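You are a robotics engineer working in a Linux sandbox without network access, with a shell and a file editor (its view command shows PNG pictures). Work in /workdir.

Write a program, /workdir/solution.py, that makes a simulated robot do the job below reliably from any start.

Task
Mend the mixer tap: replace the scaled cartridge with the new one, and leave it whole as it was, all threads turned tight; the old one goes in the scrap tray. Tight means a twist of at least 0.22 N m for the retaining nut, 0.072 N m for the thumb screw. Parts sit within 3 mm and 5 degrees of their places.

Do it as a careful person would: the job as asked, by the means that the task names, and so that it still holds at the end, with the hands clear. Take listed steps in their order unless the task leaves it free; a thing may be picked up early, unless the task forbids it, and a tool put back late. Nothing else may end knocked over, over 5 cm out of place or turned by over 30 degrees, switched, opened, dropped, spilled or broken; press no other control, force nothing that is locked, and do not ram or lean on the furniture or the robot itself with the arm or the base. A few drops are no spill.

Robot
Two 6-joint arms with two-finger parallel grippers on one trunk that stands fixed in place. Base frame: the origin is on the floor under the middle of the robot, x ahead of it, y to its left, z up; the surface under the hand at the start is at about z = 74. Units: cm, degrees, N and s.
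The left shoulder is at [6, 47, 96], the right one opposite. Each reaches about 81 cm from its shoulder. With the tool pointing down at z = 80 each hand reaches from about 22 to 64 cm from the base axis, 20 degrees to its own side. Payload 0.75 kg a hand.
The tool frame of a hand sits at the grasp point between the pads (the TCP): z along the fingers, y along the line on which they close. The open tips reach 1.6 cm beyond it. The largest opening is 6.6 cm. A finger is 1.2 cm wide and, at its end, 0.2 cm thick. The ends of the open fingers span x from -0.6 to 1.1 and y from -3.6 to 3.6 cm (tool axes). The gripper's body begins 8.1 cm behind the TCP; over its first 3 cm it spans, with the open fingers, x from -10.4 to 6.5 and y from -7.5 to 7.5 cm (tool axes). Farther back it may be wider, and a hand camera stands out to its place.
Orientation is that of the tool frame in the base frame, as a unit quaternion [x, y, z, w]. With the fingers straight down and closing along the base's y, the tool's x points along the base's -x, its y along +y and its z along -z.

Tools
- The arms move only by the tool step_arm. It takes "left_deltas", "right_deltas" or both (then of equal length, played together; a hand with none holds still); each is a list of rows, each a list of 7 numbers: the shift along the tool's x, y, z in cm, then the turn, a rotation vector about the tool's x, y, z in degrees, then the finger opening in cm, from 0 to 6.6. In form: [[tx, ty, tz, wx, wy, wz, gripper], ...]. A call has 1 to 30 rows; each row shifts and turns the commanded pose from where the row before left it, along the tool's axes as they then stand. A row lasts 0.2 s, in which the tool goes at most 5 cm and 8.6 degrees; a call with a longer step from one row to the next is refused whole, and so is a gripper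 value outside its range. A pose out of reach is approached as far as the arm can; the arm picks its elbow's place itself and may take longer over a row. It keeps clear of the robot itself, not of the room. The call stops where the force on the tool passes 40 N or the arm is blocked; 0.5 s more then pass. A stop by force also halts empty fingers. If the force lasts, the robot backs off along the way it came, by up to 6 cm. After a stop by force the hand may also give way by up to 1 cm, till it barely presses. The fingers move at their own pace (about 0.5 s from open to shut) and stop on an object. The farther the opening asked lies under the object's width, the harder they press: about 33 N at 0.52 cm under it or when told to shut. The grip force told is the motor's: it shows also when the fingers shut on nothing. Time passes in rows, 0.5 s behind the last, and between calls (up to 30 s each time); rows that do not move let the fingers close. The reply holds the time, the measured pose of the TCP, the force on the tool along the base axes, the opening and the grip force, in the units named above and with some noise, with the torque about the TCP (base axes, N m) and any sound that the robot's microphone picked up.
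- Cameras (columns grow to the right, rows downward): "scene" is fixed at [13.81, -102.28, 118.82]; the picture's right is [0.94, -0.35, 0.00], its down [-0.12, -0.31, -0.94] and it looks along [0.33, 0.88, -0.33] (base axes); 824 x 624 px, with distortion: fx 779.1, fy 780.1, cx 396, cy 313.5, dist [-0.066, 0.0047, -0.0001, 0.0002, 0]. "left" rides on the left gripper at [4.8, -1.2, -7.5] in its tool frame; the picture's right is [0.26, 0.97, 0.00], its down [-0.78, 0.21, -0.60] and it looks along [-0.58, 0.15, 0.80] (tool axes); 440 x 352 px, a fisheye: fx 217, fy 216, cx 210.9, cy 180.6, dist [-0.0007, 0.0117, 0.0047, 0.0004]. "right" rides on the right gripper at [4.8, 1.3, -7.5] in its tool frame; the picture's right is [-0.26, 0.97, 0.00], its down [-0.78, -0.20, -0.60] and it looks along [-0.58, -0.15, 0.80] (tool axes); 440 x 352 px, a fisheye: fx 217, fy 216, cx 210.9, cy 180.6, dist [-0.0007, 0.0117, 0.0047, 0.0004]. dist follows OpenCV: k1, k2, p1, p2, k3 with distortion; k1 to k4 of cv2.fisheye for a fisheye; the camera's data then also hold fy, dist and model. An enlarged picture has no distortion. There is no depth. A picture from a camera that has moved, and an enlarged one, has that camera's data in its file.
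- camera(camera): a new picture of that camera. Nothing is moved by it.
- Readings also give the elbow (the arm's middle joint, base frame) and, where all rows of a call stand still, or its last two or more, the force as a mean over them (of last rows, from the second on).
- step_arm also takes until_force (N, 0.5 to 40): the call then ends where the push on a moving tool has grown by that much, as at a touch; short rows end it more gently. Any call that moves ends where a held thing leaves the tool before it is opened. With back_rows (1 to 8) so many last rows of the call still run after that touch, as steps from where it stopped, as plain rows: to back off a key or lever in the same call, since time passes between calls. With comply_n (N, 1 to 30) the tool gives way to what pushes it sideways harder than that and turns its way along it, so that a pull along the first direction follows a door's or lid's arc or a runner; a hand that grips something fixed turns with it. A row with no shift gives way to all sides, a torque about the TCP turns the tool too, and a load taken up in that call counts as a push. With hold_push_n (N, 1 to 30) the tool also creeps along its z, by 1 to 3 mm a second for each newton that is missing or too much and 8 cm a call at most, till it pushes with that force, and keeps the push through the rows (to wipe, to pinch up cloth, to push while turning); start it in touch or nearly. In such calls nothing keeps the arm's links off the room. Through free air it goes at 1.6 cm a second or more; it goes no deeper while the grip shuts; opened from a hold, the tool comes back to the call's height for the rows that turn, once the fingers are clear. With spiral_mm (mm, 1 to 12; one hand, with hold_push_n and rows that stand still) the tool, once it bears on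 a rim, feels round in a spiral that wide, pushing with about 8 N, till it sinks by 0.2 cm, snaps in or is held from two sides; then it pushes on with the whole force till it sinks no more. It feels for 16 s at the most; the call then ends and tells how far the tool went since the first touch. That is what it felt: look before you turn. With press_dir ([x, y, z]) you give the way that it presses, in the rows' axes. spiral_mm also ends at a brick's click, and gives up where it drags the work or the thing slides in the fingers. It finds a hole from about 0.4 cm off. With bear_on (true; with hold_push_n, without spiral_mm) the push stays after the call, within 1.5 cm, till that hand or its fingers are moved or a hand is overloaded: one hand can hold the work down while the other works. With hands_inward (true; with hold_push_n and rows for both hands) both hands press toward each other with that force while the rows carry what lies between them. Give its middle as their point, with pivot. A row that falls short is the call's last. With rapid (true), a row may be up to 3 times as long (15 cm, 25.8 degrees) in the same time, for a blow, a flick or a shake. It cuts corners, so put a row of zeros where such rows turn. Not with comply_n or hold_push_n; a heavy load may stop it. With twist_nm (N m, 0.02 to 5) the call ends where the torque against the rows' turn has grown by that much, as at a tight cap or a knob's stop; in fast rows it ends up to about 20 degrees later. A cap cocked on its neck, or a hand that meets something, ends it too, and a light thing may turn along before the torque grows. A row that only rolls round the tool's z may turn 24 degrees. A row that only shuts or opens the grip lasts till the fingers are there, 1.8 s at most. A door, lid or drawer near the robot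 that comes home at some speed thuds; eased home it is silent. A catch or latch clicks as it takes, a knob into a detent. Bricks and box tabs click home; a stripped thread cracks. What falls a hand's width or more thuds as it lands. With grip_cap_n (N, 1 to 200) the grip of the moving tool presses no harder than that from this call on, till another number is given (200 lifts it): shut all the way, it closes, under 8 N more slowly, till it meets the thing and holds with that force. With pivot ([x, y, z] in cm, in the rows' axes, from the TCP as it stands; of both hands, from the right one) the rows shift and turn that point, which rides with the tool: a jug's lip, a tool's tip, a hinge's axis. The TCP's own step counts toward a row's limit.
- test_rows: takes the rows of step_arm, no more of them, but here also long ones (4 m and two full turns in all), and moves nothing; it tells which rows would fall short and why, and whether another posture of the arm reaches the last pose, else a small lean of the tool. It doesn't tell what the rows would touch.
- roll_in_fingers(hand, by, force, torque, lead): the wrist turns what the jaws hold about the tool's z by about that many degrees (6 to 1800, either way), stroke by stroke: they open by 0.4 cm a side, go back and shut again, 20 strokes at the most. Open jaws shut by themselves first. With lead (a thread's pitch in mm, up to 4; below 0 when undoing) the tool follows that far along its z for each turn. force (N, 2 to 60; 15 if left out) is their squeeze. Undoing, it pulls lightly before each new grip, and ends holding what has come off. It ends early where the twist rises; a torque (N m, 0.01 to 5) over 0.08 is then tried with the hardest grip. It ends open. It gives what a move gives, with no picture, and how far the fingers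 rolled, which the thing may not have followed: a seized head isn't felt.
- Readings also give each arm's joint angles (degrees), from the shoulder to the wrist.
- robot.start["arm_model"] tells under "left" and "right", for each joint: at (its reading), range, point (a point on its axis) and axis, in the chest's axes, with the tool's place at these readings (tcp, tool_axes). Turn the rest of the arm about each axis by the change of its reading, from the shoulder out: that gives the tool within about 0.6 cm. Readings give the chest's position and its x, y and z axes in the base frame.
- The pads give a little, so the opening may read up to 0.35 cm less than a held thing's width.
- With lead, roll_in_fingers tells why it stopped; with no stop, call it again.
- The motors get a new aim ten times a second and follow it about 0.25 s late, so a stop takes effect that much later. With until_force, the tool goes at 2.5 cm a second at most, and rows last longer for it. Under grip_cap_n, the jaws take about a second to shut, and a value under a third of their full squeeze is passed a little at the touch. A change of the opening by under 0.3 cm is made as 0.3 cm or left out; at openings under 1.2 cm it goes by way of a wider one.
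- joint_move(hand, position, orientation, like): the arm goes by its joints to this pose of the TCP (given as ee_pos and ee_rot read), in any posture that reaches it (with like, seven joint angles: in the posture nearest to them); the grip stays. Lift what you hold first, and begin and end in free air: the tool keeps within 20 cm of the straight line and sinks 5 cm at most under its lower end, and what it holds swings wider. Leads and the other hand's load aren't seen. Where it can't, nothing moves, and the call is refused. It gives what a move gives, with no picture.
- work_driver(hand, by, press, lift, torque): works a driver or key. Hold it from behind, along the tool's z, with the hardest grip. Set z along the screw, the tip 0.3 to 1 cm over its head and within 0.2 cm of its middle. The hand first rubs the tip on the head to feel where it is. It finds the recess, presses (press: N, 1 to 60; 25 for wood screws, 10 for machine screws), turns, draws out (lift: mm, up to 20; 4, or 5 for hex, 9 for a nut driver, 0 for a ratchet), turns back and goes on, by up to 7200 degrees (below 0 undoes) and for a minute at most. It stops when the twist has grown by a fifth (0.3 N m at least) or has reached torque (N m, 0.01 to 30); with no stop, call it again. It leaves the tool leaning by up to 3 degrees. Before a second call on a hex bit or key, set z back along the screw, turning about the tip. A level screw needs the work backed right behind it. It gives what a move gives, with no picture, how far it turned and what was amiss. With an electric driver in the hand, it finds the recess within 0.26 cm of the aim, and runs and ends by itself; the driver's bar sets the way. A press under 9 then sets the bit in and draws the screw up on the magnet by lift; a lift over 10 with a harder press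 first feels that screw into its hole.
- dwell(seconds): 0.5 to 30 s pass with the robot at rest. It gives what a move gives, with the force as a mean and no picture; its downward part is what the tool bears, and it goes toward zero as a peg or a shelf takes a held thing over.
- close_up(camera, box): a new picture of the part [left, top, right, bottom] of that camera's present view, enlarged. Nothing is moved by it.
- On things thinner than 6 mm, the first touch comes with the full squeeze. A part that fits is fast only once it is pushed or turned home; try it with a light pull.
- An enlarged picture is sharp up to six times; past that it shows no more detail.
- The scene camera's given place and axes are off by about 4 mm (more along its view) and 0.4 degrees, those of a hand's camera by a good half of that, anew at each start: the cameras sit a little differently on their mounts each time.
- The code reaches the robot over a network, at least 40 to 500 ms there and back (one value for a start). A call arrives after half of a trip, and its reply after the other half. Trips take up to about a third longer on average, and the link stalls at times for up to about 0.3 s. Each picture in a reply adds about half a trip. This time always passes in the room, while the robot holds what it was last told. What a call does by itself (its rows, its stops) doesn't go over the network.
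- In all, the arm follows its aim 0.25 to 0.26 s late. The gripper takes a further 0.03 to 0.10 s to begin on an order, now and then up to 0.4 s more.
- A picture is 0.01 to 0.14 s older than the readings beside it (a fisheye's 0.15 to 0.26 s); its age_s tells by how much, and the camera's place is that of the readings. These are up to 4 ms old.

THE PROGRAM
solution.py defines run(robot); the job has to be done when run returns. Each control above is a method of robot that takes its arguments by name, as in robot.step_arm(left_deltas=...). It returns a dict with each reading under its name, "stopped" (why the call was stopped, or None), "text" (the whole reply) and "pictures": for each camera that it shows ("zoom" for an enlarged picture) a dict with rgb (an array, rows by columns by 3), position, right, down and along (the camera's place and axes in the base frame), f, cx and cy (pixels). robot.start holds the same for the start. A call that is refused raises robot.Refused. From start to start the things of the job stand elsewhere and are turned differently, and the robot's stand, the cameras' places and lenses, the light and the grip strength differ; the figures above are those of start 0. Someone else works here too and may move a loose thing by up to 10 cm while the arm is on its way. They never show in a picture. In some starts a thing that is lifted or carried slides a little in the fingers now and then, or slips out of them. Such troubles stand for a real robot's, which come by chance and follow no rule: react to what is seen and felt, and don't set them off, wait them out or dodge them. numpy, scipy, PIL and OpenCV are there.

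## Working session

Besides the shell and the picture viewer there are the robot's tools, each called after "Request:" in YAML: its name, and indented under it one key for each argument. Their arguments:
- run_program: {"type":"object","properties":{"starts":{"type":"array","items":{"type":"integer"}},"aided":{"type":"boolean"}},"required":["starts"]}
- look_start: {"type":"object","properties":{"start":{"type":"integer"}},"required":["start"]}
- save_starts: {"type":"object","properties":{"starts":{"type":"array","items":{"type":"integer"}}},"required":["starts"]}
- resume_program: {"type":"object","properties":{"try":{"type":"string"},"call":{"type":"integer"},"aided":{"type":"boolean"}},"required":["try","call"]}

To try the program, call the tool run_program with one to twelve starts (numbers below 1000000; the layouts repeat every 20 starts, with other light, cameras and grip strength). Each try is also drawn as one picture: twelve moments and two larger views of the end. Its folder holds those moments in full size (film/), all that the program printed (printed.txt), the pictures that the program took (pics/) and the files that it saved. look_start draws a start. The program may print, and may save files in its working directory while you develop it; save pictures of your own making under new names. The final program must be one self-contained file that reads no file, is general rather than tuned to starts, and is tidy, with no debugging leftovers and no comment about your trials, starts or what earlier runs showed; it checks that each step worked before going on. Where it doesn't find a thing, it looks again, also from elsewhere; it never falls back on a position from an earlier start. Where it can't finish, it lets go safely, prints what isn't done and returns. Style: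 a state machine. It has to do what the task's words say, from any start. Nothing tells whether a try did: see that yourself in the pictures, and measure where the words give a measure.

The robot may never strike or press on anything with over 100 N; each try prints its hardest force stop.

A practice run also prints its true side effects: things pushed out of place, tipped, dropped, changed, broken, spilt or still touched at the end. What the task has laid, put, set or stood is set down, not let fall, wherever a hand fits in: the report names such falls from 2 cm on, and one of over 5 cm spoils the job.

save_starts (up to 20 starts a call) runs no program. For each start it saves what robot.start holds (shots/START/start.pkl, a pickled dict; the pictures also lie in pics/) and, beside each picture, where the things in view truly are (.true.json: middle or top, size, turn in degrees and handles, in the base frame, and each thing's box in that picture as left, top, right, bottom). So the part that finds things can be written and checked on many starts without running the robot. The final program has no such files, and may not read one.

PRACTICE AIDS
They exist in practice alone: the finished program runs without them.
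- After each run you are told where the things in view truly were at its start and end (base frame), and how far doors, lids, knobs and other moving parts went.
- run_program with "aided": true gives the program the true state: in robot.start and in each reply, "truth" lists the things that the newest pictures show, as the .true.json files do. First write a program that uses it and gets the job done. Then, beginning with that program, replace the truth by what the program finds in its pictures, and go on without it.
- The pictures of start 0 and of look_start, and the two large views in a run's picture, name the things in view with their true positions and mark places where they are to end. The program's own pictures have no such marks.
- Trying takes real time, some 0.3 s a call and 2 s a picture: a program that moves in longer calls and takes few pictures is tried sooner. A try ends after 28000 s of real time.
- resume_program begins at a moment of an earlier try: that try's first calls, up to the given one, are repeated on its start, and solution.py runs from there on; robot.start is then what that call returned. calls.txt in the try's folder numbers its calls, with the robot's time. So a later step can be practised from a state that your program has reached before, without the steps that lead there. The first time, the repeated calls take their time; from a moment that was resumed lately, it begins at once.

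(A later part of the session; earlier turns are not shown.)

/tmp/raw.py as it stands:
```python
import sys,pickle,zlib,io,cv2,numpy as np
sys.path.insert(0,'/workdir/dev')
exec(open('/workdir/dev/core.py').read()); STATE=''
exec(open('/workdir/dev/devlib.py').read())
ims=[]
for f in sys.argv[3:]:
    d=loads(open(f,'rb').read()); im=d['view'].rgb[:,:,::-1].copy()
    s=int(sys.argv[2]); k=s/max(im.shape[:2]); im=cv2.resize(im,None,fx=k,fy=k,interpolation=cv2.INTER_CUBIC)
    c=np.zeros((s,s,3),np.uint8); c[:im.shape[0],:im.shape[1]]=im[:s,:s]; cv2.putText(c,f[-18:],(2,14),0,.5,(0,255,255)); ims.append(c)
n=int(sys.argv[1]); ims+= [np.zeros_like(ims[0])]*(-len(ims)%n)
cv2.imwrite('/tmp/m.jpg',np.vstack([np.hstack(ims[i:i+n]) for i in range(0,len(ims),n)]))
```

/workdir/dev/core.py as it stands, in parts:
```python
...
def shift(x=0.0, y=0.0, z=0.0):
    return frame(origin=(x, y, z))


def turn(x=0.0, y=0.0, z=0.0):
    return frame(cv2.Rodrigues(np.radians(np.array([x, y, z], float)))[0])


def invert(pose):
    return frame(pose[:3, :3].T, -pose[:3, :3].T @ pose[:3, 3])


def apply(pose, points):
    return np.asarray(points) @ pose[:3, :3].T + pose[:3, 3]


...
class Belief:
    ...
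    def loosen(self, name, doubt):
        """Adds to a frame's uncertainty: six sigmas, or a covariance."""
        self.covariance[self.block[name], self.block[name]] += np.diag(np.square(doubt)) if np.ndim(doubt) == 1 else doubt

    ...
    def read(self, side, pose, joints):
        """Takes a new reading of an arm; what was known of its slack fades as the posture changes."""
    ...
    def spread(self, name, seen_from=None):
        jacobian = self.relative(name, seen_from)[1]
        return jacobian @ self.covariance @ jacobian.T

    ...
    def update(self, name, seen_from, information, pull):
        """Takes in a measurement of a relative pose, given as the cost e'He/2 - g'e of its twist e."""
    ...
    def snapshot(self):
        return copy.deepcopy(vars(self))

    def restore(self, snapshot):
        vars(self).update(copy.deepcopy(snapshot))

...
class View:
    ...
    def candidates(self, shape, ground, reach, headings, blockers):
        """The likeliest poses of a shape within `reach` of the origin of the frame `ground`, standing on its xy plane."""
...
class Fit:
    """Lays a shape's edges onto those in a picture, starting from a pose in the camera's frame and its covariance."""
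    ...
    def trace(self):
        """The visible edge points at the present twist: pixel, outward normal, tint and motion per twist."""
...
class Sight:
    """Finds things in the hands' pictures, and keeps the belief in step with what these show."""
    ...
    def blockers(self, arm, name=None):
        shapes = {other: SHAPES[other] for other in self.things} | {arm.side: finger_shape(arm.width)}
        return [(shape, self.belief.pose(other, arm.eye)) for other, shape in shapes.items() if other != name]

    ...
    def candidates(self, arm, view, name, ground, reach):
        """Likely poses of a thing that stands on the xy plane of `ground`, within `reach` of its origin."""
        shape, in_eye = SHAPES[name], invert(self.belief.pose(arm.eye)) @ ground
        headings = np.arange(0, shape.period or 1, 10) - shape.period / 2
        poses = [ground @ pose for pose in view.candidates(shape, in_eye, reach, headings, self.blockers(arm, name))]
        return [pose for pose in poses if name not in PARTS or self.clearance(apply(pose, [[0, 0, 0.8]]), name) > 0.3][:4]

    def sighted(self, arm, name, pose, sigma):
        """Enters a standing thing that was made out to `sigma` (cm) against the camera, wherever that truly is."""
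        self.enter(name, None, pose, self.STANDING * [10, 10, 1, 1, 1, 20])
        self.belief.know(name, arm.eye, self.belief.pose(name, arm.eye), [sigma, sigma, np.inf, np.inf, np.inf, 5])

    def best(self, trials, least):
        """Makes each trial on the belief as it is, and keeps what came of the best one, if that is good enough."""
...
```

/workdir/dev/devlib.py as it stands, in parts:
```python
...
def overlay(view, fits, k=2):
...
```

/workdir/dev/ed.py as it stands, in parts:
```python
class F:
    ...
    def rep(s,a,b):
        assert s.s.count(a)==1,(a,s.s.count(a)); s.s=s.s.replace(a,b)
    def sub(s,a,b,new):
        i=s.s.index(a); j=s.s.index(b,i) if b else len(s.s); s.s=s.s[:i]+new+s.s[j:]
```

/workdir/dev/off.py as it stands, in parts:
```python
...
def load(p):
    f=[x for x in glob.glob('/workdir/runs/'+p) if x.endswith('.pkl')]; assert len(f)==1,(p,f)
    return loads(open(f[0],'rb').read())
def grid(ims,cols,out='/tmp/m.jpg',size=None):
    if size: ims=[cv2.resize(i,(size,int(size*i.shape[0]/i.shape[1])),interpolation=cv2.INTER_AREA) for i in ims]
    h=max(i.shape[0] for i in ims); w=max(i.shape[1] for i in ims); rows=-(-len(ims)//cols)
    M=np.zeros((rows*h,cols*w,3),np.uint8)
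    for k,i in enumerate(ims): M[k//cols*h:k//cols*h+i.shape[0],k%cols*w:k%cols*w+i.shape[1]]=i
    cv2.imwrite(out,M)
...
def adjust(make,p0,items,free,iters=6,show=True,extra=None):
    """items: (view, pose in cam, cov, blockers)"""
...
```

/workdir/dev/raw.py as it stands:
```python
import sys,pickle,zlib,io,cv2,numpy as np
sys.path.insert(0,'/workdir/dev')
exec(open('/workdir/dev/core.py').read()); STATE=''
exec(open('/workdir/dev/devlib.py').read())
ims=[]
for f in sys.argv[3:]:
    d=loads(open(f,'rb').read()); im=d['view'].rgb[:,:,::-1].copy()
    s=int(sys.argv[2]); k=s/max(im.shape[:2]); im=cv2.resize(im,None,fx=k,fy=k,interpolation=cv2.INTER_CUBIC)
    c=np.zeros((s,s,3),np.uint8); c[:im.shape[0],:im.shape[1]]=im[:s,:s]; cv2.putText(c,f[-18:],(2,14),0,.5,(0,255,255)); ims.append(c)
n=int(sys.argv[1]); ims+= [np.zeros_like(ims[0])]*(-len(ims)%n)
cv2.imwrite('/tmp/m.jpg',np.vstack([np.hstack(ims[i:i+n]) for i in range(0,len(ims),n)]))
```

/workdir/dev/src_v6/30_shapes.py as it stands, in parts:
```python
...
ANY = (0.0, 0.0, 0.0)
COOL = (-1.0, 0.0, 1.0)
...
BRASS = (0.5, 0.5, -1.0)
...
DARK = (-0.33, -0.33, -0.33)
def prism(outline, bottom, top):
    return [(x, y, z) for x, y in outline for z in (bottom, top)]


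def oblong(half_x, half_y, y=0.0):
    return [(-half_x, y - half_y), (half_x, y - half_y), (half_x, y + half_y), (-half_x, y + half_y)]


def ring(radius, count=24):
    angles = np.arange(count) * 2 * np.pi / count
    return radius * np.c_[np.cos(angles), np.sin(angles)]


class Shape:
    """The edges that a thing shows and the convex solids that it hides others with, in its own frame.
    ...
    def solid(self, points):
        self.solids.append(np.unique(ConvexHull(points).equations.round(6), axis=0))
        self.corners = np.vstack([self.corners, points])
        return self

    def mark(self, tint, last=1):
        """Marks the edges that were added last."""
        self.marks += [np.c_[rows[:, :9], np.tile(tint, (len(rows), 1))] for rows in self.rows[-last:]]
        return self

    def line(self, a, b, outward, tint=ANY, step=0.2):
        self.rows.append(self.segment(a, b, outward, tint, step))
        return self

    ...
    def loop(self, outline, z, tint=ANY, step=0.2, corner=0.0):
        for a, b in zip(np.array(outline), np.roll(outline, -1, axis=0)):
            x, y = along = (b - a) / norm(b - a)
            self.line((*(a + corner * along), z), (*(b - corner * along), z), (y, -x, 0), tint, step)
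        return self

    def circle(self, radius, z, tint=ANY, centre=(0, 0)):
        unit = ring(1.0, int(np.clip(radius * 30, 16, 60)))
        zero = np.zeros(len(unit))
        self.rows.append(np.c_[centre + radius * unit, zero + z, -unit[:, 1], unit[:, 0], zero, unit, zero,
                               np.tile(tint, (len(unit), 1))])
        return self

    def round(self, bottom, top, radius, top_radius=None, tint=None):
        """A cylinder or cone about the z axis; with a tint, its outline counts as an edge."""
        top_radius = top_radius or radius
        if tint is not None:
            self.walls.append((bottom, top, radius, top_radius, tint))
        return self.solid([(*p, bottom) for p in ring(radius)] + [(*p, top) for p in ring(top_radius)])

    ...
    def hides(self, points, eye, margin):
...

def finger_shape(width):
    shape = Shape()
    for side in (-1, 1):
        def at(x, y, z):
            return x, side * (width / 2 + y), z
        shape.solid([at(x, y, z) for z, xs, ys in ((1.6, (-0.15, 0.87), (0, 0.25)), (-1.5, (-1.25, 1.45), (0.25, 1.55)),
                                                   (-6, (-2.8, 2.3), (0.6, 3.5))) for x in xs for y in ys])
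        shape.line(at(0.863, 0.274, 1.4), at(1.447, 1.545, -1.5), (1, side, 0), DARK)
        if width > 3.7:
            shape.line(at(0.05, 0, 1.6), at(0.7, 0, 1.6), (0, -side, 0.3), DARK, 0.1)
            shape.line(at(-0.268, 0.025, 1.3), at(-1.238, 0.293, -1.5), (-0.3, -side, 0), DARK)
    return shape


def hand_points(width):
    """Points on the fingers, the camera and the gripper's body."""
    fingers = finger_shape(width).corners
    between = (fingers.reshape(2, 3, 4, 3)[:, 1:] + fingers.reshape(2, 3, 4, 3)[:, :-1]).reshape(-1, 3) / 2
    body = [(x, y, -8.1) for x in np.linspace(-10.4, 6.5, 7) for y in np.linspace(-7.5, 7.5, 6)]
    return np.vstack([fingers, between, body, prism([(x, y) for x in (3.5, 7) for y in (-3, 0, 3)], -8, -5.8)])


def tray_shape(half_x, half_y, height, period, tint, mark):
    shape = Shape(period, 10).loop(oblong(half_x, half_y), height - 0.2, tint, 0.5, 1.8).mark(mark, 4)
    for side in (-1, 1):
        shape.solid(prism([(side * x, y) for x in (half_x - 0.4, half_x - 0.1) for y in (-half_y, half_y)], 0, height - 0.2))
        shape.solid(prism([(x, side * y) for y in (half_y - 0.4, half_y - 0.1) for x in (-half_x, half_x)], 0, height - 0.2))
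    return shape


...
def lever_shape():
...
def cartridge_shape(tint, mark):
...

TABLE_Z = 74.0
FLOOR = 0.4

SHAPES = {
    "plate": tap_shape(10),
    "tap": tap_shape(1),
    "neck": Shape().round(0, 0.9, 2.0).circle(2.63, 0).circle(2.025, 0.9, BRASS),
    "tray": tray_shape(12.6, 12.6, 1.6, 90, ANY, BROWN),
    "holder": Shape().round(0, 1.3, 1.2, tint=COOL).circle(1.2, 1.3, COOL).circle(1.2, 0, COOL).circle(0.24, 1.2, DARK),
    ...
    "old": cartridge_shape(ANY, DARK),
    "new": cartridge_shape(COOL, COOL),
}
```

```bash
cd /workdir; grep -h "DROP screw\|DROP new" runs/027_start*/log.txt | grep -v "'tilt': 0" | sed -e "s/'name.*'centre'/c/" | cut -c1-260; python3 dev/raw.py 5 330 runs/027_start40/135.pkl runs/027_start41/129.pkl runs/027_start44/137.pkl runs/027_start45/135.pkl runs/027_start50/134.pkl runs/027_start52/133.pkl runs/027_start47/137.pkl runs/027_start45/048.pkl runs/029_start40/254.pkl runs/029_start45/252.pkl 2>&1 | tail -1; ls runs/027_start4[01457]/1[23]?.pkl runs/027_start52/1[23]?.pkl | tr '\n' ' ' | sed 's/runs.027_start//g'
```

```text
[132 251s] DROP screw h 9 v 0 from [ 48.78 -53.45  74.4 ] fresh {c: [48.2, -51.0, 75.3], 'size': [1.6, 1.6, 1.9], 'yaw': -138.0, 'tilt': 180, 'foot_top_z': [74.4, 76.3]}
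[134 314s] DROP screw h 12 v 0 from [ 36.25 -52.93  74.4 ] fresh {c: [25.6, -49.4, 75.2], 'size': [1.6, 1.6, 1.9], 'yaw': 174.0, 'tilt': 90, 'foot_top_z': [74.2, 76.2]}
[46 111s] DROP new h 3 v 2.5 from [ 39.97 -49.82  74.4 ] fresh {c: [44.6, -47.7, 76.5], 'size': [4.0, 3.5, 6.6], 'yaw': -178.0, 'tilt': 84, 'foot_top_z': [74.1, 78.8]}
[132 255s] DROP screw h 9 v 2.5 from [ 37.98 -54.81  74.4 ] fresh {c: [35.4, -57.4, 75.2], 'size': [1.6, 1.6, 1.9], 'yaw': -28.0, 'tilt': 90, 'foot_top_z': [74.4, 76.0]}
[124 239s] DROP screw h 12 v 0 from [ 39.35 -46.5   74.4 ] fresh {c: [39.4, -44.4, 75.3], 'size': [1.6, 1.6, 1.9], 'yaw': -125.0, 'tilt': 180, 'foot_top_z': [74.4, 76.3]}
[134 246s] DROP screw h 12 v 0 from [ 36.05 -43.08  74.4 ] fresh {c: [35.6, -41.6, 75.0], 'size': [1.6, 1.6, 1.9], 'yaw': -17.0, 'tilt': 58, 'foot_top_z': [73.6, 76.4]}
[132 297s] DROP screw h 6 v 0 from [ 45.35 -47.94  74.4 ] fresh {c: [45.2, -46.3, 75.2], 'size': [1.6, 1.6, 1.9], 'yaw': 165.0, 'tilt': 90, 'foot_top_z': [74.1, 76.3]}
[130 284s] DROP screw h 3 v 0 from [ 37.36 -50.97  74.4 ] fresh {c: [37.7, -51.6, 75.2], 'size': [1.6, 1.6, 1.9], 'yaw': -7.0, 'tilt': 90, 'foot_top_z': [74.3, 76.1]}
FileNotFoundError: [Errno 2] No such file or directory: 'runs/027_start40/135.pkl'
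40/120.pkl 40/132.pkl 40/133.pkl 40/134.pkl 40/136.pkl 40/137.pkl 41/126.pkl 41/127.pkl 41/128.pkl 41/130.pkl 41/131.pkl 41/133.pkl 44/123.pkl 44/134.pkl 44/135.pkl 44/136.pkl 44/138.pkl 44/139.pkl 45/121.pkl 45/132.pkl 45/133.pkl 45/134.pkl 45/136.pkl 47/123.pkl 47/134.pkl 47/135.pkl 47/136.pkl 47/138.pkl 47/139.pkl 52/120.pkl 52/130.pkl 52/131.pkl 52/132.pkl 52/134.pkl 52/135.pkl 
```

```bash
cd /workdir; python3 dev/raw.py 4 380 runs/027_start40/134.pkl runs/027_start41/128.pkl runs/027_start44/136.pkl runs/027_start45/134.pkl runs/027_start50/134.pkl runs/027_start52/132.pkl runs/027_start47/136.pkl runs/027_start45/048.pkl 2>&1 | tail -1
```

```text
(no output)
```

View /tmp/m.jpg

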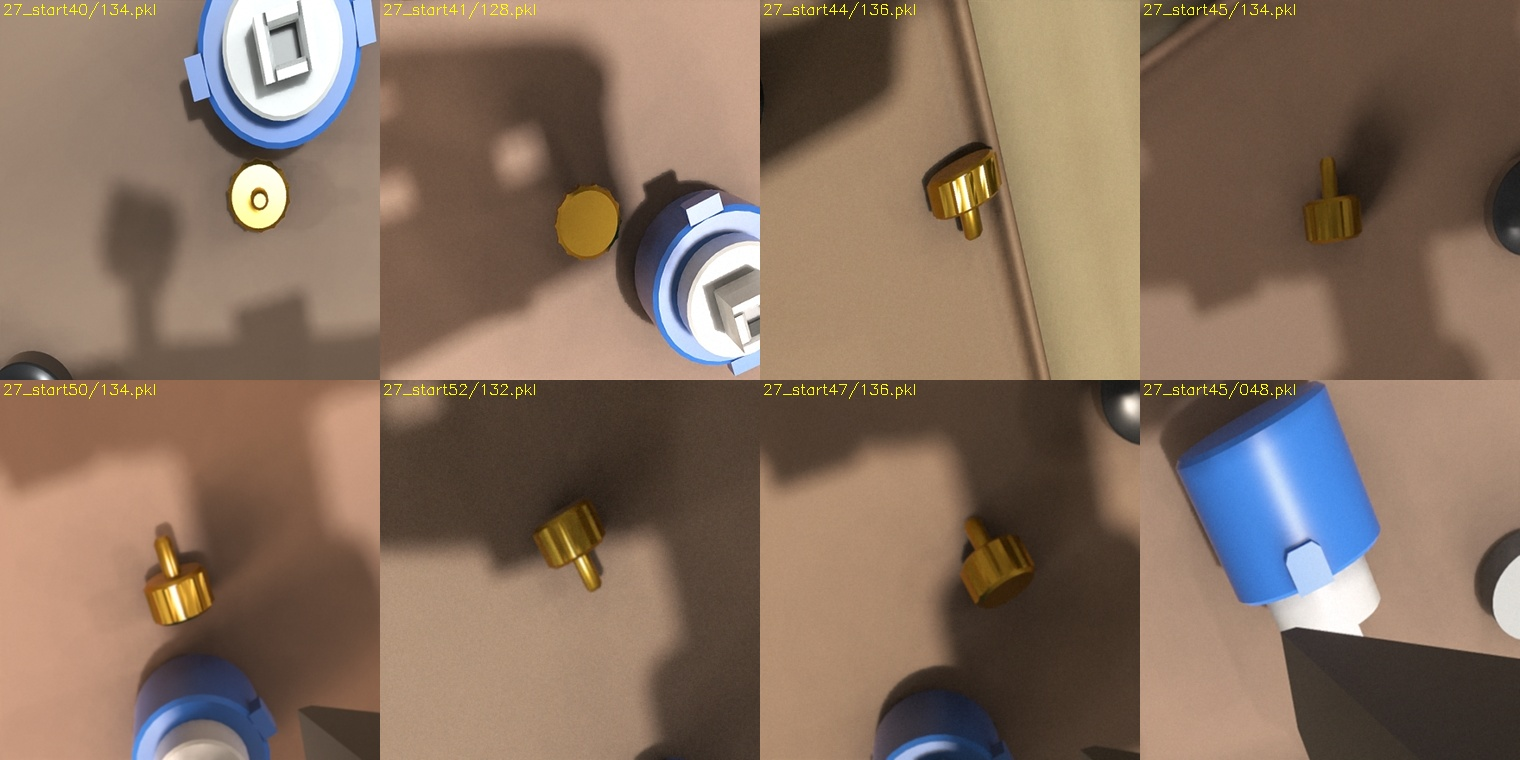

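```bash
cd /workdir/dev; cp -r src src_v7; python3 - <<'E'
from ed import F
with F('src/30_shapes.py') as f:
    f.rep('''def finger_shape(width):''', '''class Tipped(Shape):
    """A shape that has fallen over toward +y by `tilt` degrees, with the point `middle` cm up its axis over the origin."""

    def __init__(self, whole, tilt, middle, tint):
        super().__init__(360 if tilt % 180 else whole.period, 2)
        rest = turn(x=-tilt) @ shift(z=-middle)
        self.whole, self.tilt, self.rest = whole, tilt, shift(z=-apply(rest, whole.corners)[:, 2].min()) @ rest
        self.corners, self.solids = apply(self.rest, whole.corners), [planes @ invert(self.rest) for planes in whole.solids]
        above = np.array([0, 0, 1e4])
        rows = self.edges(above)
        self.rows = [rows[~self.hides(rows[:, :3] + 0.1 * rows[:, 6:9] - (0, 0, 10), above, 0) & (np.abs(rows[:, 8]) < 0.5)]]
        self.mark(tint)

    def edges(self, eye):
        rows, axes = self.whole.edges(apply(invert(self.rest), eye)), self.rest[:3, :3].T
        return np.c_[apply(self.rest, rows[:, :3]), rows[:, 3:6] @ axes, rows[:, 6:9] @ axes, rows[:, 9:]]


def finger_shape(width):''')
    f.sub('def hand_points(width):', 'def tray_shape', '''def hand_points(width):
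    """Points on the fingers, the camera, the gripper's body and the wrist."""
    fingers = finger_shape(width).corners
    between = (fingers.reshape(2, 3, 4, 3)[:, 1:] + fingers.reshape(2, 3, 4, 3)[:, :-1]).reshape(-1, 3) / 2
    body = [(x, y, -8.1 - 1.5 * (x < -6)) for x in np.linspace(-10.4, 6.5, 7) for y in np.linspace(-7.5, 7.5, 6)]
    camera = prism([(x, y) for x in (3.5, 6.5) for y in (-3, 0, 3)], -8, -6.6)
    return np.vstack([fingers, between, body, camera, prism(ring(4.5, 8), -14, -18), prism(ring(4.5, 8), -21, -24)])


''')
    f.rep('''TABLE_Z = 74.0
''', '''def whole_lever():
    shape = lever_shape().round(0, 2.0, 2.05, tint=ANY).circle(2.05, 0).circle(0.6, 0)
    return shape.line((-0.6, -8.85, 2.45), (0.6, -8.85, 2.45), (0, -1, 0), step=0.1)


def whole_cartridge(tint):
    shape = Shape().round(0, 3.35, 1.74, tint=tint).round(3.35, 4.72, 1.195, tint=ANY).round(4.72, 6.6, 0.6)
    return shape.circle(1.74, 0.05).circle(1.74, 3.35).circle(1.195, 4.72)


def whole_screw():
    shape = Shape().round(0.1, 0.8, 0.79, tint=BRASS).round(-1, 0, 0.2, tint=BRASS)
    return shape.circle(0.79, 0.1).circle(0.79, 0.8).circle(0.18, -1)


TABLE_Z = 74.0
''')
    f.rep('''    "new": cartridge_shape(COOL, COOL),
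''', '''    "new": cartridge_shape(COOL, COOL),
    "old on its side": Tipped(whole_cartridge(ANY), 90, 1.6, DARK),
    "new on its side": Tipped(whole_cartridge(COOL), 90, 1.6, COOL),
    "lever on end": Tipped(whole_lever(), 90, 1.1, COOL),
    "lever on its back": Tipped(whole_lever(), 177, 1.1, COOL),
    "screw on its tip": Tipped(whole_screw(), 0, 0.5, BRASS),
    "screw aslant": Tipped(whole_screw(), 58, 0.5, BRASS),
    "screw on its side": Tipped(whole_screw(), 90, 0.5, BRASS),
    "screw on its head": Tipped(whole_screw(), 180, 0.5, BRASS),
''')
E
cd ..; python3 dev/build.py; cd dev; python3 - <<'E'
exec(open('off.py').read())
import time
for n,s in SHAPES.items():
    if isinstance(s,Tipped): print(n,len(np.vstack(s.marks)),s.rest[:3,3],s.period, apply(s.rest,[0,0,0.5]))
cases=[('027_start40/134.pkl','screw'),('027_start41/128.pkl','screw'),('027_start44/136.pkl','screw'),('027_start45/134.pkl','screw'),('027_start50/134.pkl','screw'),('027_start52/132.pkl','screw'),('027_start47/136.pkl','screw'),('027_start45/048.pkl','new'),('029_start40/260.pkl','lever'),('029_start42/268.pkl','lever'),('029_start43/295.pkl','lever'),('029_start45/252.pkl','lever'),('029_start42/258.pkl','lever')]
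NAMES = dict(new='new cartridge', lever='mixer lever', screw='thumb screw')
ims=[]
for p,part in cases:
    d=load(p); b=d['belief']; v=d['view']; t=d['truth'][NAMES[part]]
    class A: side=d['side']; eye=d['side']+' eye'; width=d['width']
    s=Sight(b); s.things=set(x for x in d['things'] if x!=part)
    ground=shift(*t['centre'][:2],74.4)
    print(p,t['tilt'],t['yaw']); best=None
    for name in [n for n in SHAPES if n.split()[0]==part]:
        t0=time.time(); res=[]
        for pose in s.candidates(A,v,name,ground,6):
            snap=b.snapshot(); s.sighted(A,name,pose,0.6); b.loosen(name,[0,0,.15,3,3,0])
            f=Fit(v,SHAPES[name],b.pose(name,A.eye),b.spread(name,A.eye),s.blockers(A,name)); s.things.discard(name); b.restore(snap)
            res.append((f.share-f.surprise**2/200,f))
        if res:
            sc,f=max(res,key=lambda r:r[0]); print('   %-20s n%d share %.2f sur %.1f score %.2f  cands %d %.1fs'%(name,f.count,f.share,f.surprise,sc,len(res),time.time()-t0))
            if best is None or sc>best[0]: best=(sc,f)
    ims.append(overlay(v,[best[1]] if best else [],1))
grid(ims,5,size=380)
E
```

```text
old on its side 91 [ 0.   -1.6   1.74] 360 [ 0.   -1.1   1.74]
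new on its side 91 [ 0.   -1.6   1.74] 360 [ 0.   -1.1   1.74]
lever on end 66 [ 0.   -1.1   2.05] 360 [ 0.   -0.6   2.05]
lever on its back 150 [ 0.   -0.06  2.3 ] 360 [ 0.   -0.03  1.8 ]
screw on its tip 46 [0. 0. 1.] 0 [0.  0.  1.5]
screw aslant 38 [ 0.   -0.42  0.7 ] 360 [0.   0.   0.96]
screw on its side 40 [ 0.   -0.5   0.79] 360 [0.   0.   0.79]
screw on its head 46 [ 0.  -0.   0.8] 0 [0.  0.  0.3]
027_start40/134.pkl 180 -138.0
   screw                n53 share 0.96 sur 1.5 score 0.95  cands 4 1.5s
   screw on its tip     n46 share 0.80 sur 1.2 score 0.80  cands 4 1.6s
   screw aslant         n60 share 0.37 sur 2.6 score 0.33  cands 4 1.8s
   screw on its side    n82 share 0.20 sur 2.8 score 0.16  cands 4 2.4s
   screw on its head    n75 share 0.64 sur 2.4 score 0.61  cands 4 1.5s
027_start41/128.pkl 0 131.0
   screw                n53 share 0.85 sur 3.4 score 0.79  cands 4 1.2s
   screw on its tip     n45 share 0.87 sur 1.9 score 0.85  cands 4 0.9s
   screw aslant         n59 share 0.46 sur 1.0 score 0.45  cands 4 1.6s
   screw on its side    n67 share 0.24 sur 2.5 score 0.21  cands 4 1.5s
   screw on its head    n73 share 0.40 sur 2.2 score 0.37  cands 4 1.3s
027_start44/136.pkl 90 174.0
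   screw                n42 share 0.48 sur 0.5 score 0.47  cands 1 0.4s
   screw on its tip     n44 share 0.34 sur 1.4 score 0.33  cands 1 0.4s
   screw aslant         n44 share 0.50 sur 3.2 score 0.45  cands 4 1.1s
   screw on its side    n60 share 0.70 sur 3.6 score 0.64  cands 4 1.2s
   screw on its head    n64 share 0.41 sur 3.8 score 0.33  cands 1 0.4s
027_start45/134.pkl 90 -28.0
   screw                n43 share 0.35 sur 1.7 score 0.33  cands 3 0.9s
   screw on its tip     n46 share 0.43 sur 0.8 score 0.43  cands 3 0.8s
   screw aslant         n63 share 0.52 sur 1.5 score 0.51  cands 4 1.4s
   screw on its side    n71 share 0.38 sur 2.1 score 0.36  cands 4 2.9s
   screw on its head    n73 share 0.32 sur 2.0 score 0.30  cands 3 3.2s
027_start50/134.pkl 90 165.0
   screw                n53 share 0.49 sur 1.5 score 0.48  cands 4 4.0s
   screw on its tip     n44 share 0.61 sur 1.8 score 0.60  cands 4 3.1s
   screw aslant         n64 share 0.69 sur 2.0 score 0.67  cands 4 1.7s
   screw on its side    n70 share 0.53 sur 1.6 score 0.52  cands 4 1.5s
   screw on its head    n26 share 0.38 sur 1.3 score 0.38  cands 4 1.3s
027_start52/132.pkl 90 -7.0
   screw                n53 share 0.36 sur 1.8 score 0.34  cands 3 0.8s
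   screw on its tip     n44 share 0.50 sur 1.4 score 0.49  cands 3 1.1s
   screw aslant         n59 share 0.51 sur 1.6 score 0.50  cands 4 1.1s
   screw on its side    n75 share 0.53 sur 2.5 score 0.50  cands 4 1.2s
   screw on its head    n72 share 0.39 sur 2.4 score 0.36  cands 4 1.1s
027_start47/136.pkl 58 -17.0
   screw                n21 share 0.43 sur 0.9 score 0.42  cands 4 0.9s
   screw on its tip     n44 share 0.57 sur 1.0 score 0.56  cands 4 0.8s
   screw aslant         n63 share 0.68 sur 3.4 score 0.63  cands 4 1.3s
   screw on its side    n68 share 0.40 sur 1.4 score 0.39  cands 4 1.3s
   screw on its head    n72 share 0.31 sur 1.4 score 0.30  cands 4 1.1s
027_start45/048.pkl 84 -178.0
   new                  n321 share 0.17 sur 1.6 score 0.16  cands 4 1.7s
   new on its side      n119 share 0.77 sur 1.8 score 0.76  cands 4 1.3s
029_start40/260.pkl 172 175.0
   lever                n130 share 0.35 sur 1.3 score 0.34  cands 2 0.7s
   lever on end         n80 share 0.31 sur 3.3 score 0.26  cands 4 1.6s
   lever on its back    n115 share 0.81 sur 2.5 score 0.78  cands 2 0.8s
029_start42/268.pkl 172 173.0
   lever                n112 share 0.41 sur 2.2 score 0.39  cands 3 1.1s
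   lever on end         n75 share 0.47 sur 3.3 score 0.41  cands 4 1.6s
   lever on its back    n100 share 0.83 sur 3.9 score 0.75  cands 2 0.9s
029_start43/295.pkl 172 171.0
   lever                n86 share 0.44 sur 0.8 score 0.44  cands 4 1.5s
   lever on end         n128 share 0.30 sur 2.6 score 0.27  cands 4 1.7s
   lever on its back    n76 share 0.84 sur 1.1 score 0.84  cands 3 1.2s
029_start45/252.pkl 90 180.0
   lever                n130 share 0.28 sur 1.7 score 0.27  cands 4 1.2s
   lever on end         n82 share 0.46 sur 2.0 score 0.44  cands 4 1.8s
   lever on its back    n128 share 0.47 sur 2.4 score 0.44  cands 2 0.8s
029_start42/258.pkl 90 180.0
   lever                n134 share 0.30 sur 1.3 score 0.29  cands 4 1.6s
   lever on end         n89 share 0.47 sur 2.0 score 0.45  cands 4 1.8s
   lever on its back    n98 share 0.38 sur 1.8 score 0.36  cands 3 1.1s
```

View /tmp/m.jpg

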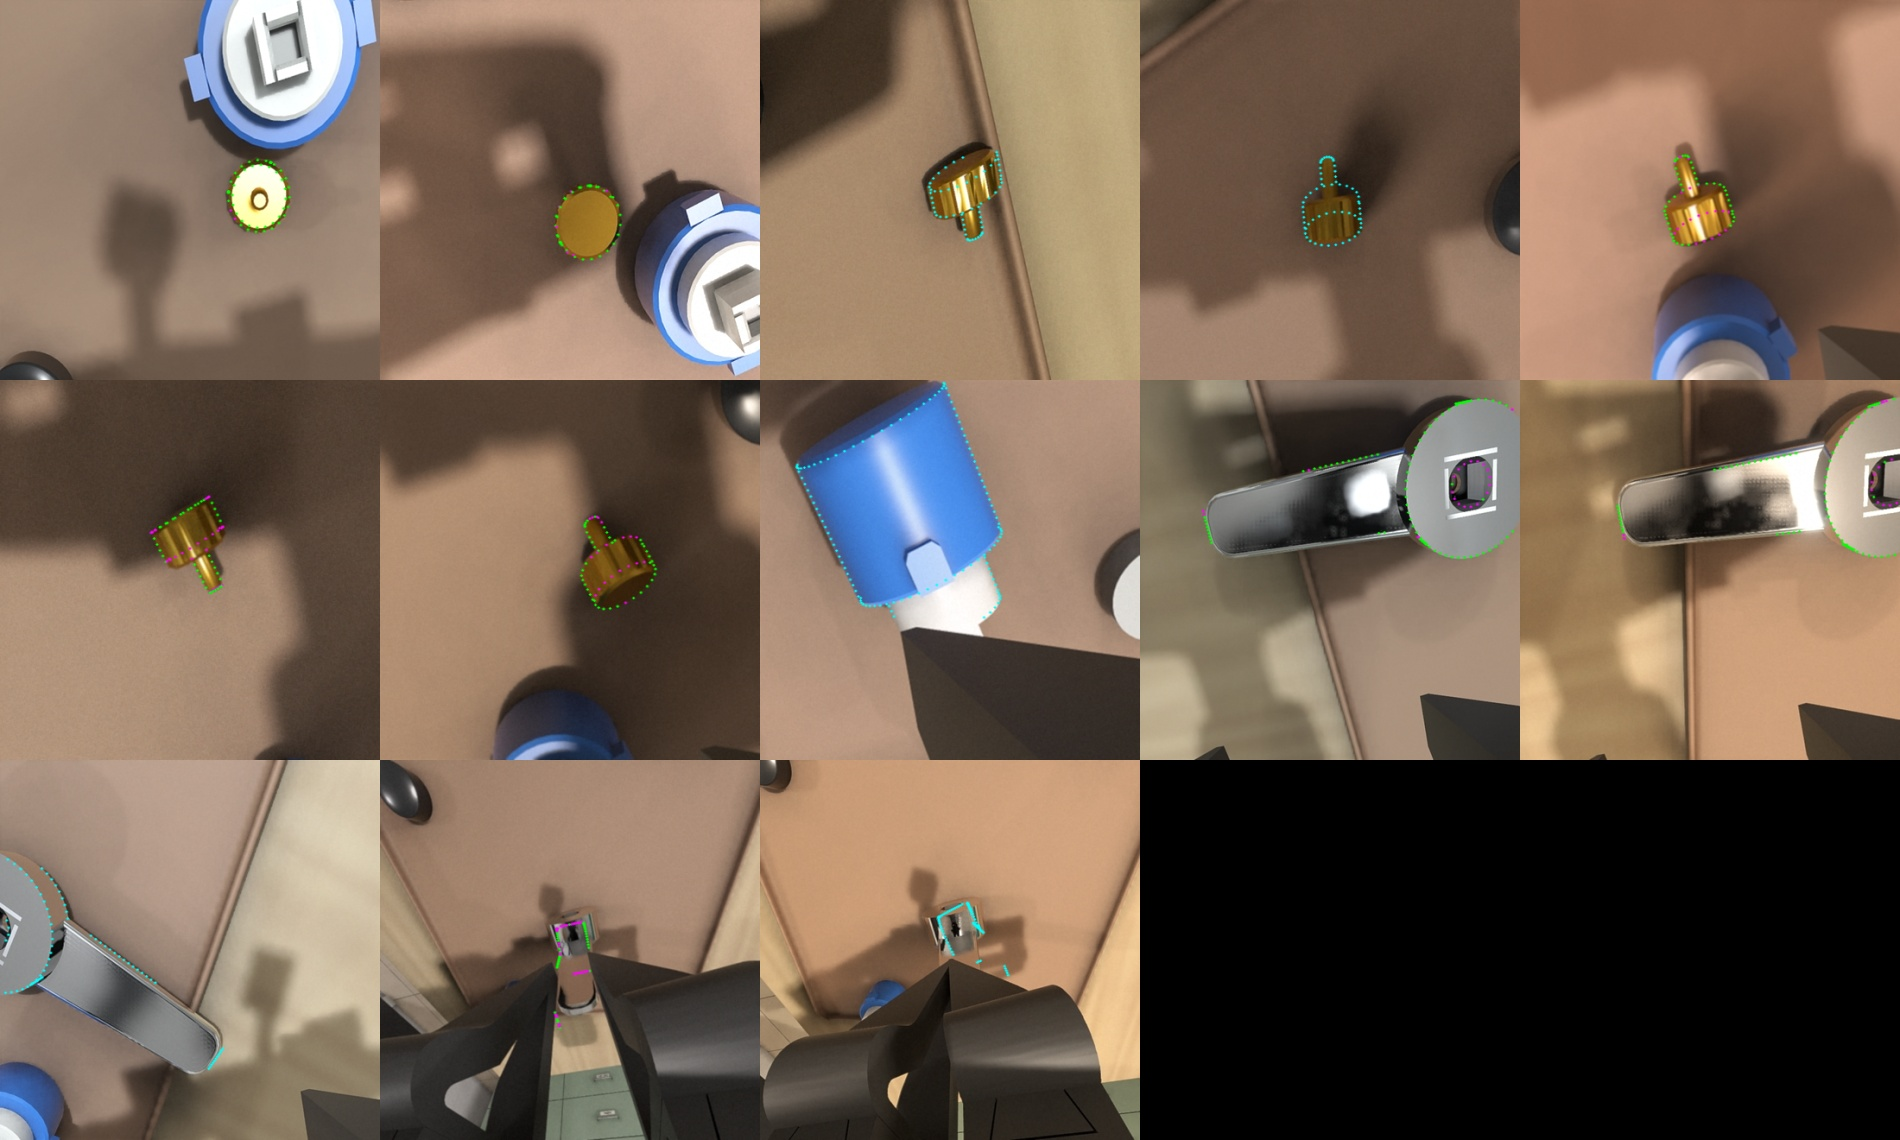

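```bash
cd /workdir/dev; python3 - <<'E'
from ed import F
with F('src/30_shapes.py') as f:
    f.rep('''    def circle(self, radius, z, tint=ANY, centre=(0, 0)):
        unit = ring(1.0, int(np.clip(radius * 30, 16, 60)))
        zero = np.zeros(len(unit))
        self.rows.append(np.c_[centre + radius * unit, zero + z, -unit[:, 1], unit[:, 0], zero, unit, zero,''','''    def circle(self, radius, z, tint=ANY, centre=(0, 0), face=0):
        unit = ring(1.0, int(np.clip(radius * 30, 16, 60)))
        zero = np.zeros(len(unit))
        self.rows.append(np.c_[centre + radius * unit, zero + z, -unit[:, 1], unit[:, 0], zero, unit, zero + face,''')
    f.sub('''        above = np.array([0, 0, 1e4])''','def finger_shape','''        above = np.array([0, 0, 1e3])
        rows = self.edges(above)
        self.rows = [rows[self.on_outline(rows, above)]]
        self.mark(tint)

    def on_outline(self, rows, eye):
        return ~self.hides(2 * (rows[:, :3] + 0.05 * rows[:, 6:9]) - eye, eye, 0)

    def edges(self, eye):
        """The edges of the whole shape; tinted ones only where they stand against the ground."""
        rows, axes = self.whole.edges(apply(invert(self.rest), eye)), self.rest[:3, :3].T
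        rows = np.c_[apply(self.rest, rows[:, :3]), rows[:, 3:6] @ axes, rows[:, 6:9] @ axes, rows[:, 9:]]
        return rows[self.on_outline(rows, eye) | ~rows[:, 9:].any(axis=1)]


''')
    f.sub('def whole_lever','TABLE_Z = 74.0','''def whole_lever():
    shape = Shape(360).round(0, 2.2, 2.05, tint=ANY).circle(2.05, 0, face=-1).circle(2.0, 2.15, face=1)
    shape.solid([(x, y, z + rise) for z in (1.4, 1.95) for y, rise, half in ((-1.5, 0, 1.15), (-8.8, 0.85, 1)) for x in (-half, half)])
    for side in (-1, 1):
        shape.line((side * 1.16, -2.4, 1.8), (side * 1.02, -8.2, 2.45), (side, 0, 0))
    return shape.line((-0.6, -8.85, 2.5), (0.6, -8.85, 2.5), (0, -1, 0), step=0.1).loop(oblong(0.62, 0.62), 0, step=0.15)


def whole_cartridge(tint):
    shape = Shape().round(0, 3.35, 1.74, tint=tint).round(3.35, 4.72, 1.195, tint=ANY).round(4.72, 6.6, 0.6)
    return shape.circle(1.74, 0, tint, face=-1).circle(1.74, 3.35, face=1).circle(1.195, 4.72, face=1)


def whole_screw(r=0.79, a=0.05, b=0.82, s=0.2, t=-1.0):
    shape = Shape().round(a, b, r, tint=BRASS).round(t, 0, s, tint=BRASS)
    return shape.circle(r, a, BRASS, face=-1).circle(r, b, BRASS, face=1).circle(s, t, face=-1)


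''')
E
cd ..; python3 dev/build.py; cd dev; cat > tip1.py <<'E'
exec(open('off.py').read())
import time
NAMES = dict(new='new cartridge', lever='mixer lever', screw='thumb screw', old='scaled cartridge')
def identify(p,part,reach=6,show=True,level=74.4):
    d=load(p); b=d['belief']; v=d['view']; t=d['truth'][NAMES[part]]
    class A: side=d['side']; eye=d['side']+' eye'; width=d['width']
    s=Sight(b); s.things=set(x for x in d['things'] if x.split()[0]!=part)
    ground=shift(*t['centre'][:2],level); best=None; line=[]
    for name in [n for n in SHAPES if n.split()[0]==part and n!='screw']:
        res=[]
        for pose in s.candidates(A,v,name,ground,reach):
            snap=b.snapshot(); s.sighted(A,name,pose,0.6); b.loosen(name,[0,0,.15,3,3,0])
            item=(v,b.pose(name,A.eye),b.spread(name,A.eye),s.blockers(A,name))
            f=Fit(v,SHAPES[name],*item[1:]); s.things.discard(name); b.restore(snap)
            res.append((f.share-f.surprise**2/200,f,name,item))
        if res:
            r=max(res,key=lambda r:r[0]); f=r[1]; line.append('%s n%d %.2f/%.1f'%(name[len(part):],f.count,f.share,f.surprise))
            if best is None or r[0]>best[0]: best=r
    if show: print(p,t['tilt'],'|'.join(line),'=>',best and best[2])
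    return best,v
E
python3 - <<'E'
exec(open('tip1.py').read())
cases=['027_start40/134.pkl','027_start41/128.pkl','027_start44/136.pkl','027_start45/134.pkl','027_start50/134.pkl','027_start52/132.pkl','027_start47/136.pkl','027_start46/126.pkl']
R=[identify(p,'screw') for p in cases]
R+=[identify(p,'lever') for p in ('029_start40/260.pkl','029_start42/268.pkl','029_start43/295.pkl')]+[identify('027_start45/048.pkl','new')]
ims=[]
for b,v in R:
    im=overlay(v,[b[1]] if b else [],2)
    if b[2].startswith('screw'):
        c=(b[1].trace()[0].mean(0)*2).astype(int); im=cv2.copyMakeBorder(im,200,200,200,200,0)[c[1]+50:c[1]+350,c[0]+50:c[0]+350]
    ims.append(cv2.resize(im,(380,380),interpolation=cv2.INTER_AREA))
grid(ims,4)
E
```

```text
027_start40/134.pkl 180  on its tip n46 0.80/1.9| aslant n54 0.31/1.4| on its side n58 0.29/0.8| on its head n56 0.86/2.6 => screw on its head
027_start41/128.pkl 0  on its tip n47 0.85/1.6| aslant n50 0.46/0.8| on its side n63 0.27/1.7| on its head n62 0.45/2.2 => screw on its tip
027_start44/136.pkl 90  on its tip n38 0.34/0.4| aslant n47 0.47/2.9| on its side n50 0.78/3.4| on its head n38 0.42/0.9 => screw on its side
027_start45/134.pkl 90  on its tip n48 0.40/2.0| aslant n53 0.62/1.4| on its side n63 0.75/3.1| on its head n57 0.51/3.0 => screw on its side
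027_start50/134.pkl 90  on its tip n39 0.56/1.8| aslant n57 0.88/1.7| on its side n63 0.62/1.9| on its head n20 0.55/1.4 => screw aslant
027_start52/132.pkl 90  on its tip n46 0.33/1.1| aslant n52 0.58/0.8| on its side n60 0.55/1.4| on its head n55 0.31/2.5 => screw aslant
027_start47/136.pkl 58  on its tip n39 0.54/1.1| aslant n55 0.75/1.9| on its side n61 0.51/2.4| on its head n55 0.36/2.0 => screw aslant
027_start46/126.pkl 180  on its tip n38 0.66/1.8| aslant n44 0.55/2.3| on its side n57 0.21/0.6| on its head n54 0.70/0.8 => screw on its head
029_start40/260.pkl 172  n130 0.35/1.3| on end n130 0.44/1.7| on its back n169 0.66/2.9 => lever on its back
029_start42/268.pkl 172  n112 0.41/2.2| on end n129 0.37/1.9| on its back n144 0.67/1.1 => lever on its back
029_start43/295.pkl 172  n86 0.44/0.8| on end n77 0.53/2.2| on its back n84 0.83/3.3 => lever on its back
027_start45/048.pkl 84  n321 0.17/1.6| on its side n115 0.83/2.0 => new on its side
```

View /tmp/m.jpg

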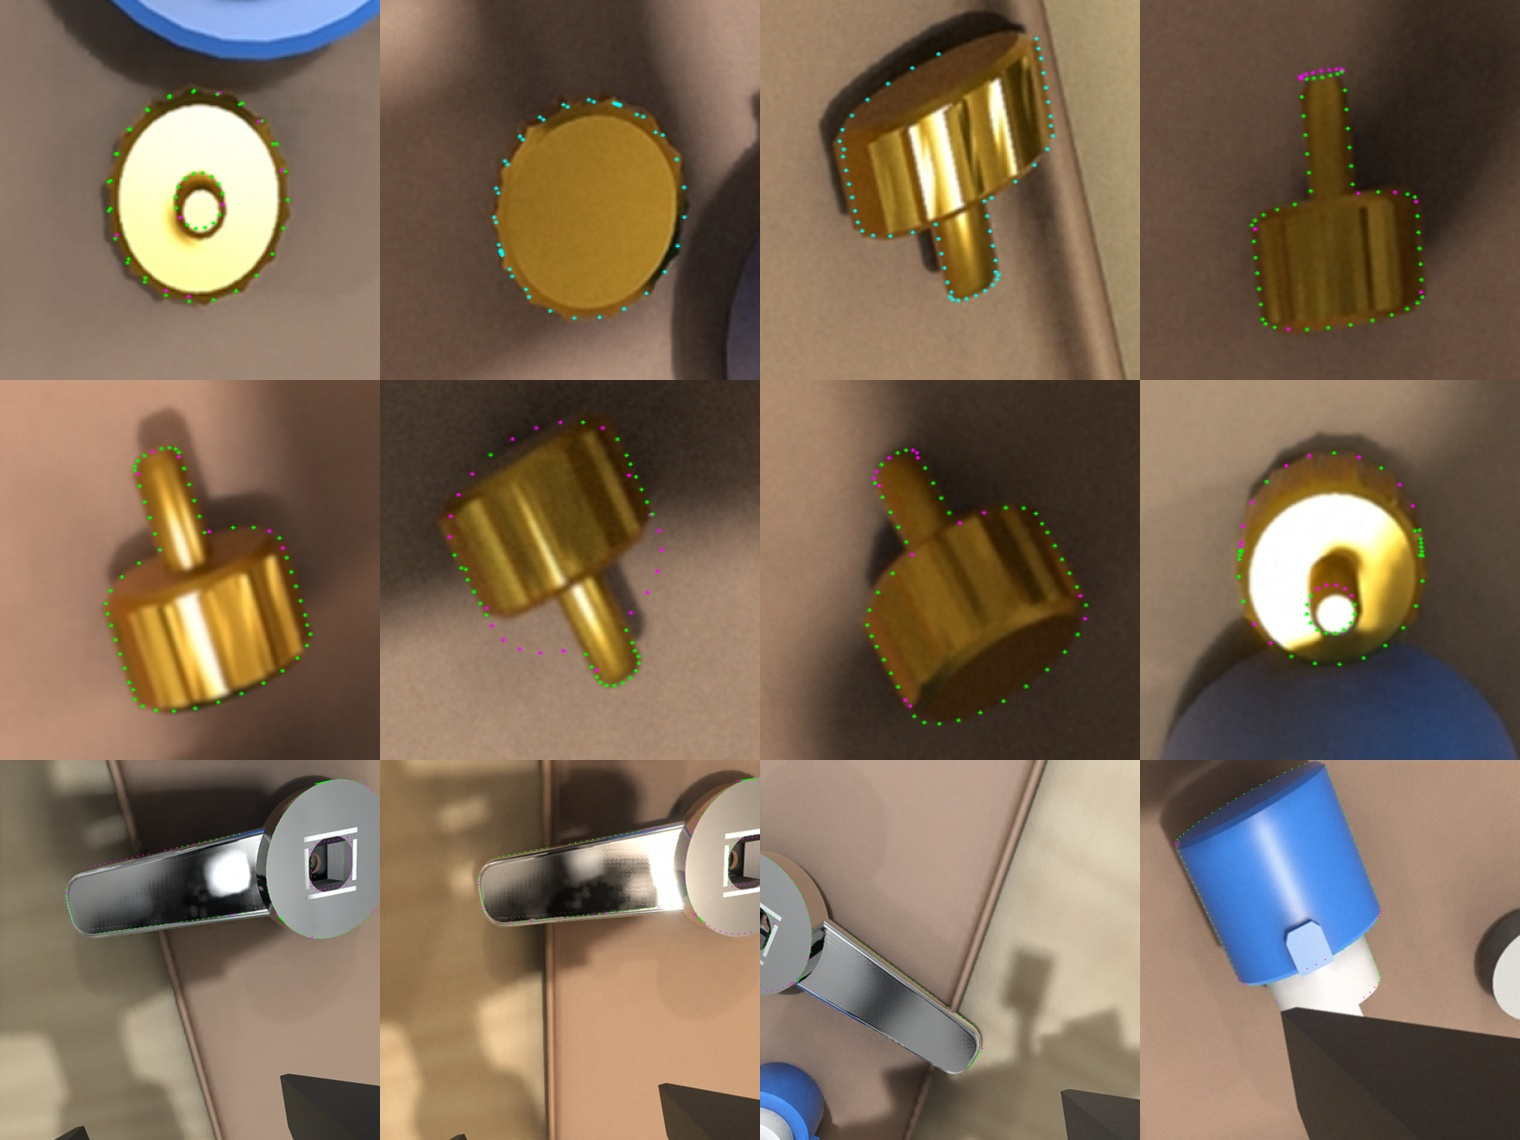

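```bash
cd /workdir/dev; python3 - <<'E'
exec(open('tip1.py').read())
def items(cases,part,name):
    out=[]
    for p in cases:
        keep=dict(SHAPES)
        for n in list(SHAPES):
            if n.split()[0]==part and n!=name and n!=part: del SHAPES[n]
        b,v=identify(p,part,show=False); SHAPES.update(keep); out.append(b[3])
    return out
it=items(['027_start44/136.pkl','027_start45/134.pkl','027_start50/134.pkl','027_start52/132.pkl'],'screw','screw on its side')
def mk(**p):
    s=Tipped(whole_screw(**p),90,.5,BRASS); s.rest=shift(0,-.5,.79)@turn(x=-90); return s
p,ims=adjust(mk,dict(r=.79,a=.02,b=.86,s=.2,t=-1.0),it,['a','b','s','t'])
it=items(['029_start40/260.pkl','029_start42/268.pkl','029_start43/295.pkl','029_start43/292.pkl','029_start44/258.pkl','029_start44/261.pkl','029_start45/262.pkl','029_start45/265.pkl','029_start40/263.pkl'],'lever','lever on its back')
rest=SHAPES['lever on its back'].rest
def ml(R,w0,w1,z0,z1,ye,ze,h):
    shape = Shape(360).round(0, 2.2, 2.05, tint=ANY).circle(R, 0, face=-1).circle(2.0, 2.15, face=1)
    shape.solid([(x, y, z + rise) for z in (1.5, 1.95) for y, rise, half in ((-1.5, 0, 1.05), (-8.7, 0.85, .9)) for x in (-half, half)])
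    for side in (-1, 1): shape.line((side * w0, -2.4, z0), (side * w1, -8.2, z1), (side, 0, 0))
    shape.line((-0.5, ye, ze), (0.5, ye, ze), (0, -1, 0), step=0.11).circle(h,0)
    s=Tipped(shape,177,1.1,COOL); return s
p,im2=adjust(ml,dict(R=2.05,w0=1.16,w1=1.02,z0=1.8,z1=2.45,ye=-8.85,ze=2.5,h=.68),it,['R','w0','w1','z0','z1','ye','h'])
grid(im2[:6],3,size=500)
E
```

```text
{'a': (-0.021, 0.084), 'b': (0.802, 0.084), 's': (0.2, 0.004), 't': (-0.975, 0.083)}
  n 50 share 0.70 sur 2.6 [ 0.68 -1.05  0.14  4.06  0.24 -2.85]
  n 65 share 0.71 sur 2.2 [ 0.02 -0.09  0.46 -4.08  0.01  1.68]
  n 61 share 0.77 sur 2.1 [ 0.12 -0.03 -0.04 -4.97  0.04 -5.97]
  n 58 share 0.62 sur 1.7 [ 0.03  0.01 -0.07  2.57  0.01 -6.87]
{'R': (2.083, 0.005), 'w0': (1.117, 0.005), 'w1': (0.952, 0.008), 'z0': (1.658, 0.06), 'z1': (2.482, 0.143), 'ye': (-8.736, 0.019), 'h': (0.738, 0.004)}
  n 160 share 0.86 sur 2.0 [ 0.14 -0.73  0.27  2.54 -0.58  3.94]
  n 135 share 0.77 sur 1.8 [ 0.08  0.51  0.37  1.53 -1.37  1.34]
  n 113 share 0.80 sur 2.9 [-0.61 -0.79  0.2   0.86 -4.63 -7.86]
  n 129 share 0.84 sur 1.9 [ 0.19 -0.84  0.28 -0.13 -0.36  2.2 ]
  n 134 share 0.82 sur 1.7 [ 0.38 -0.41  0.22  1.95  0.38  4.51]
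  n 106 share 0.85 sur 2.3 [-0.25 -0.56 -0.03  2.09 -4.98 -4.85]
  n 123 share 0.83 sur 1.5 [ 0.46 -0.02  0.32  0.15  0.33  0.34]
  n 128 share 0.82 sur 1.6 [-0.16 -0.19  0.16  1.56 -3.99 -0.02]
  n 144 share 0.81 sur 1.2 [ 0.02  0.02  0.17  2.16 -1.23  2.69]
```

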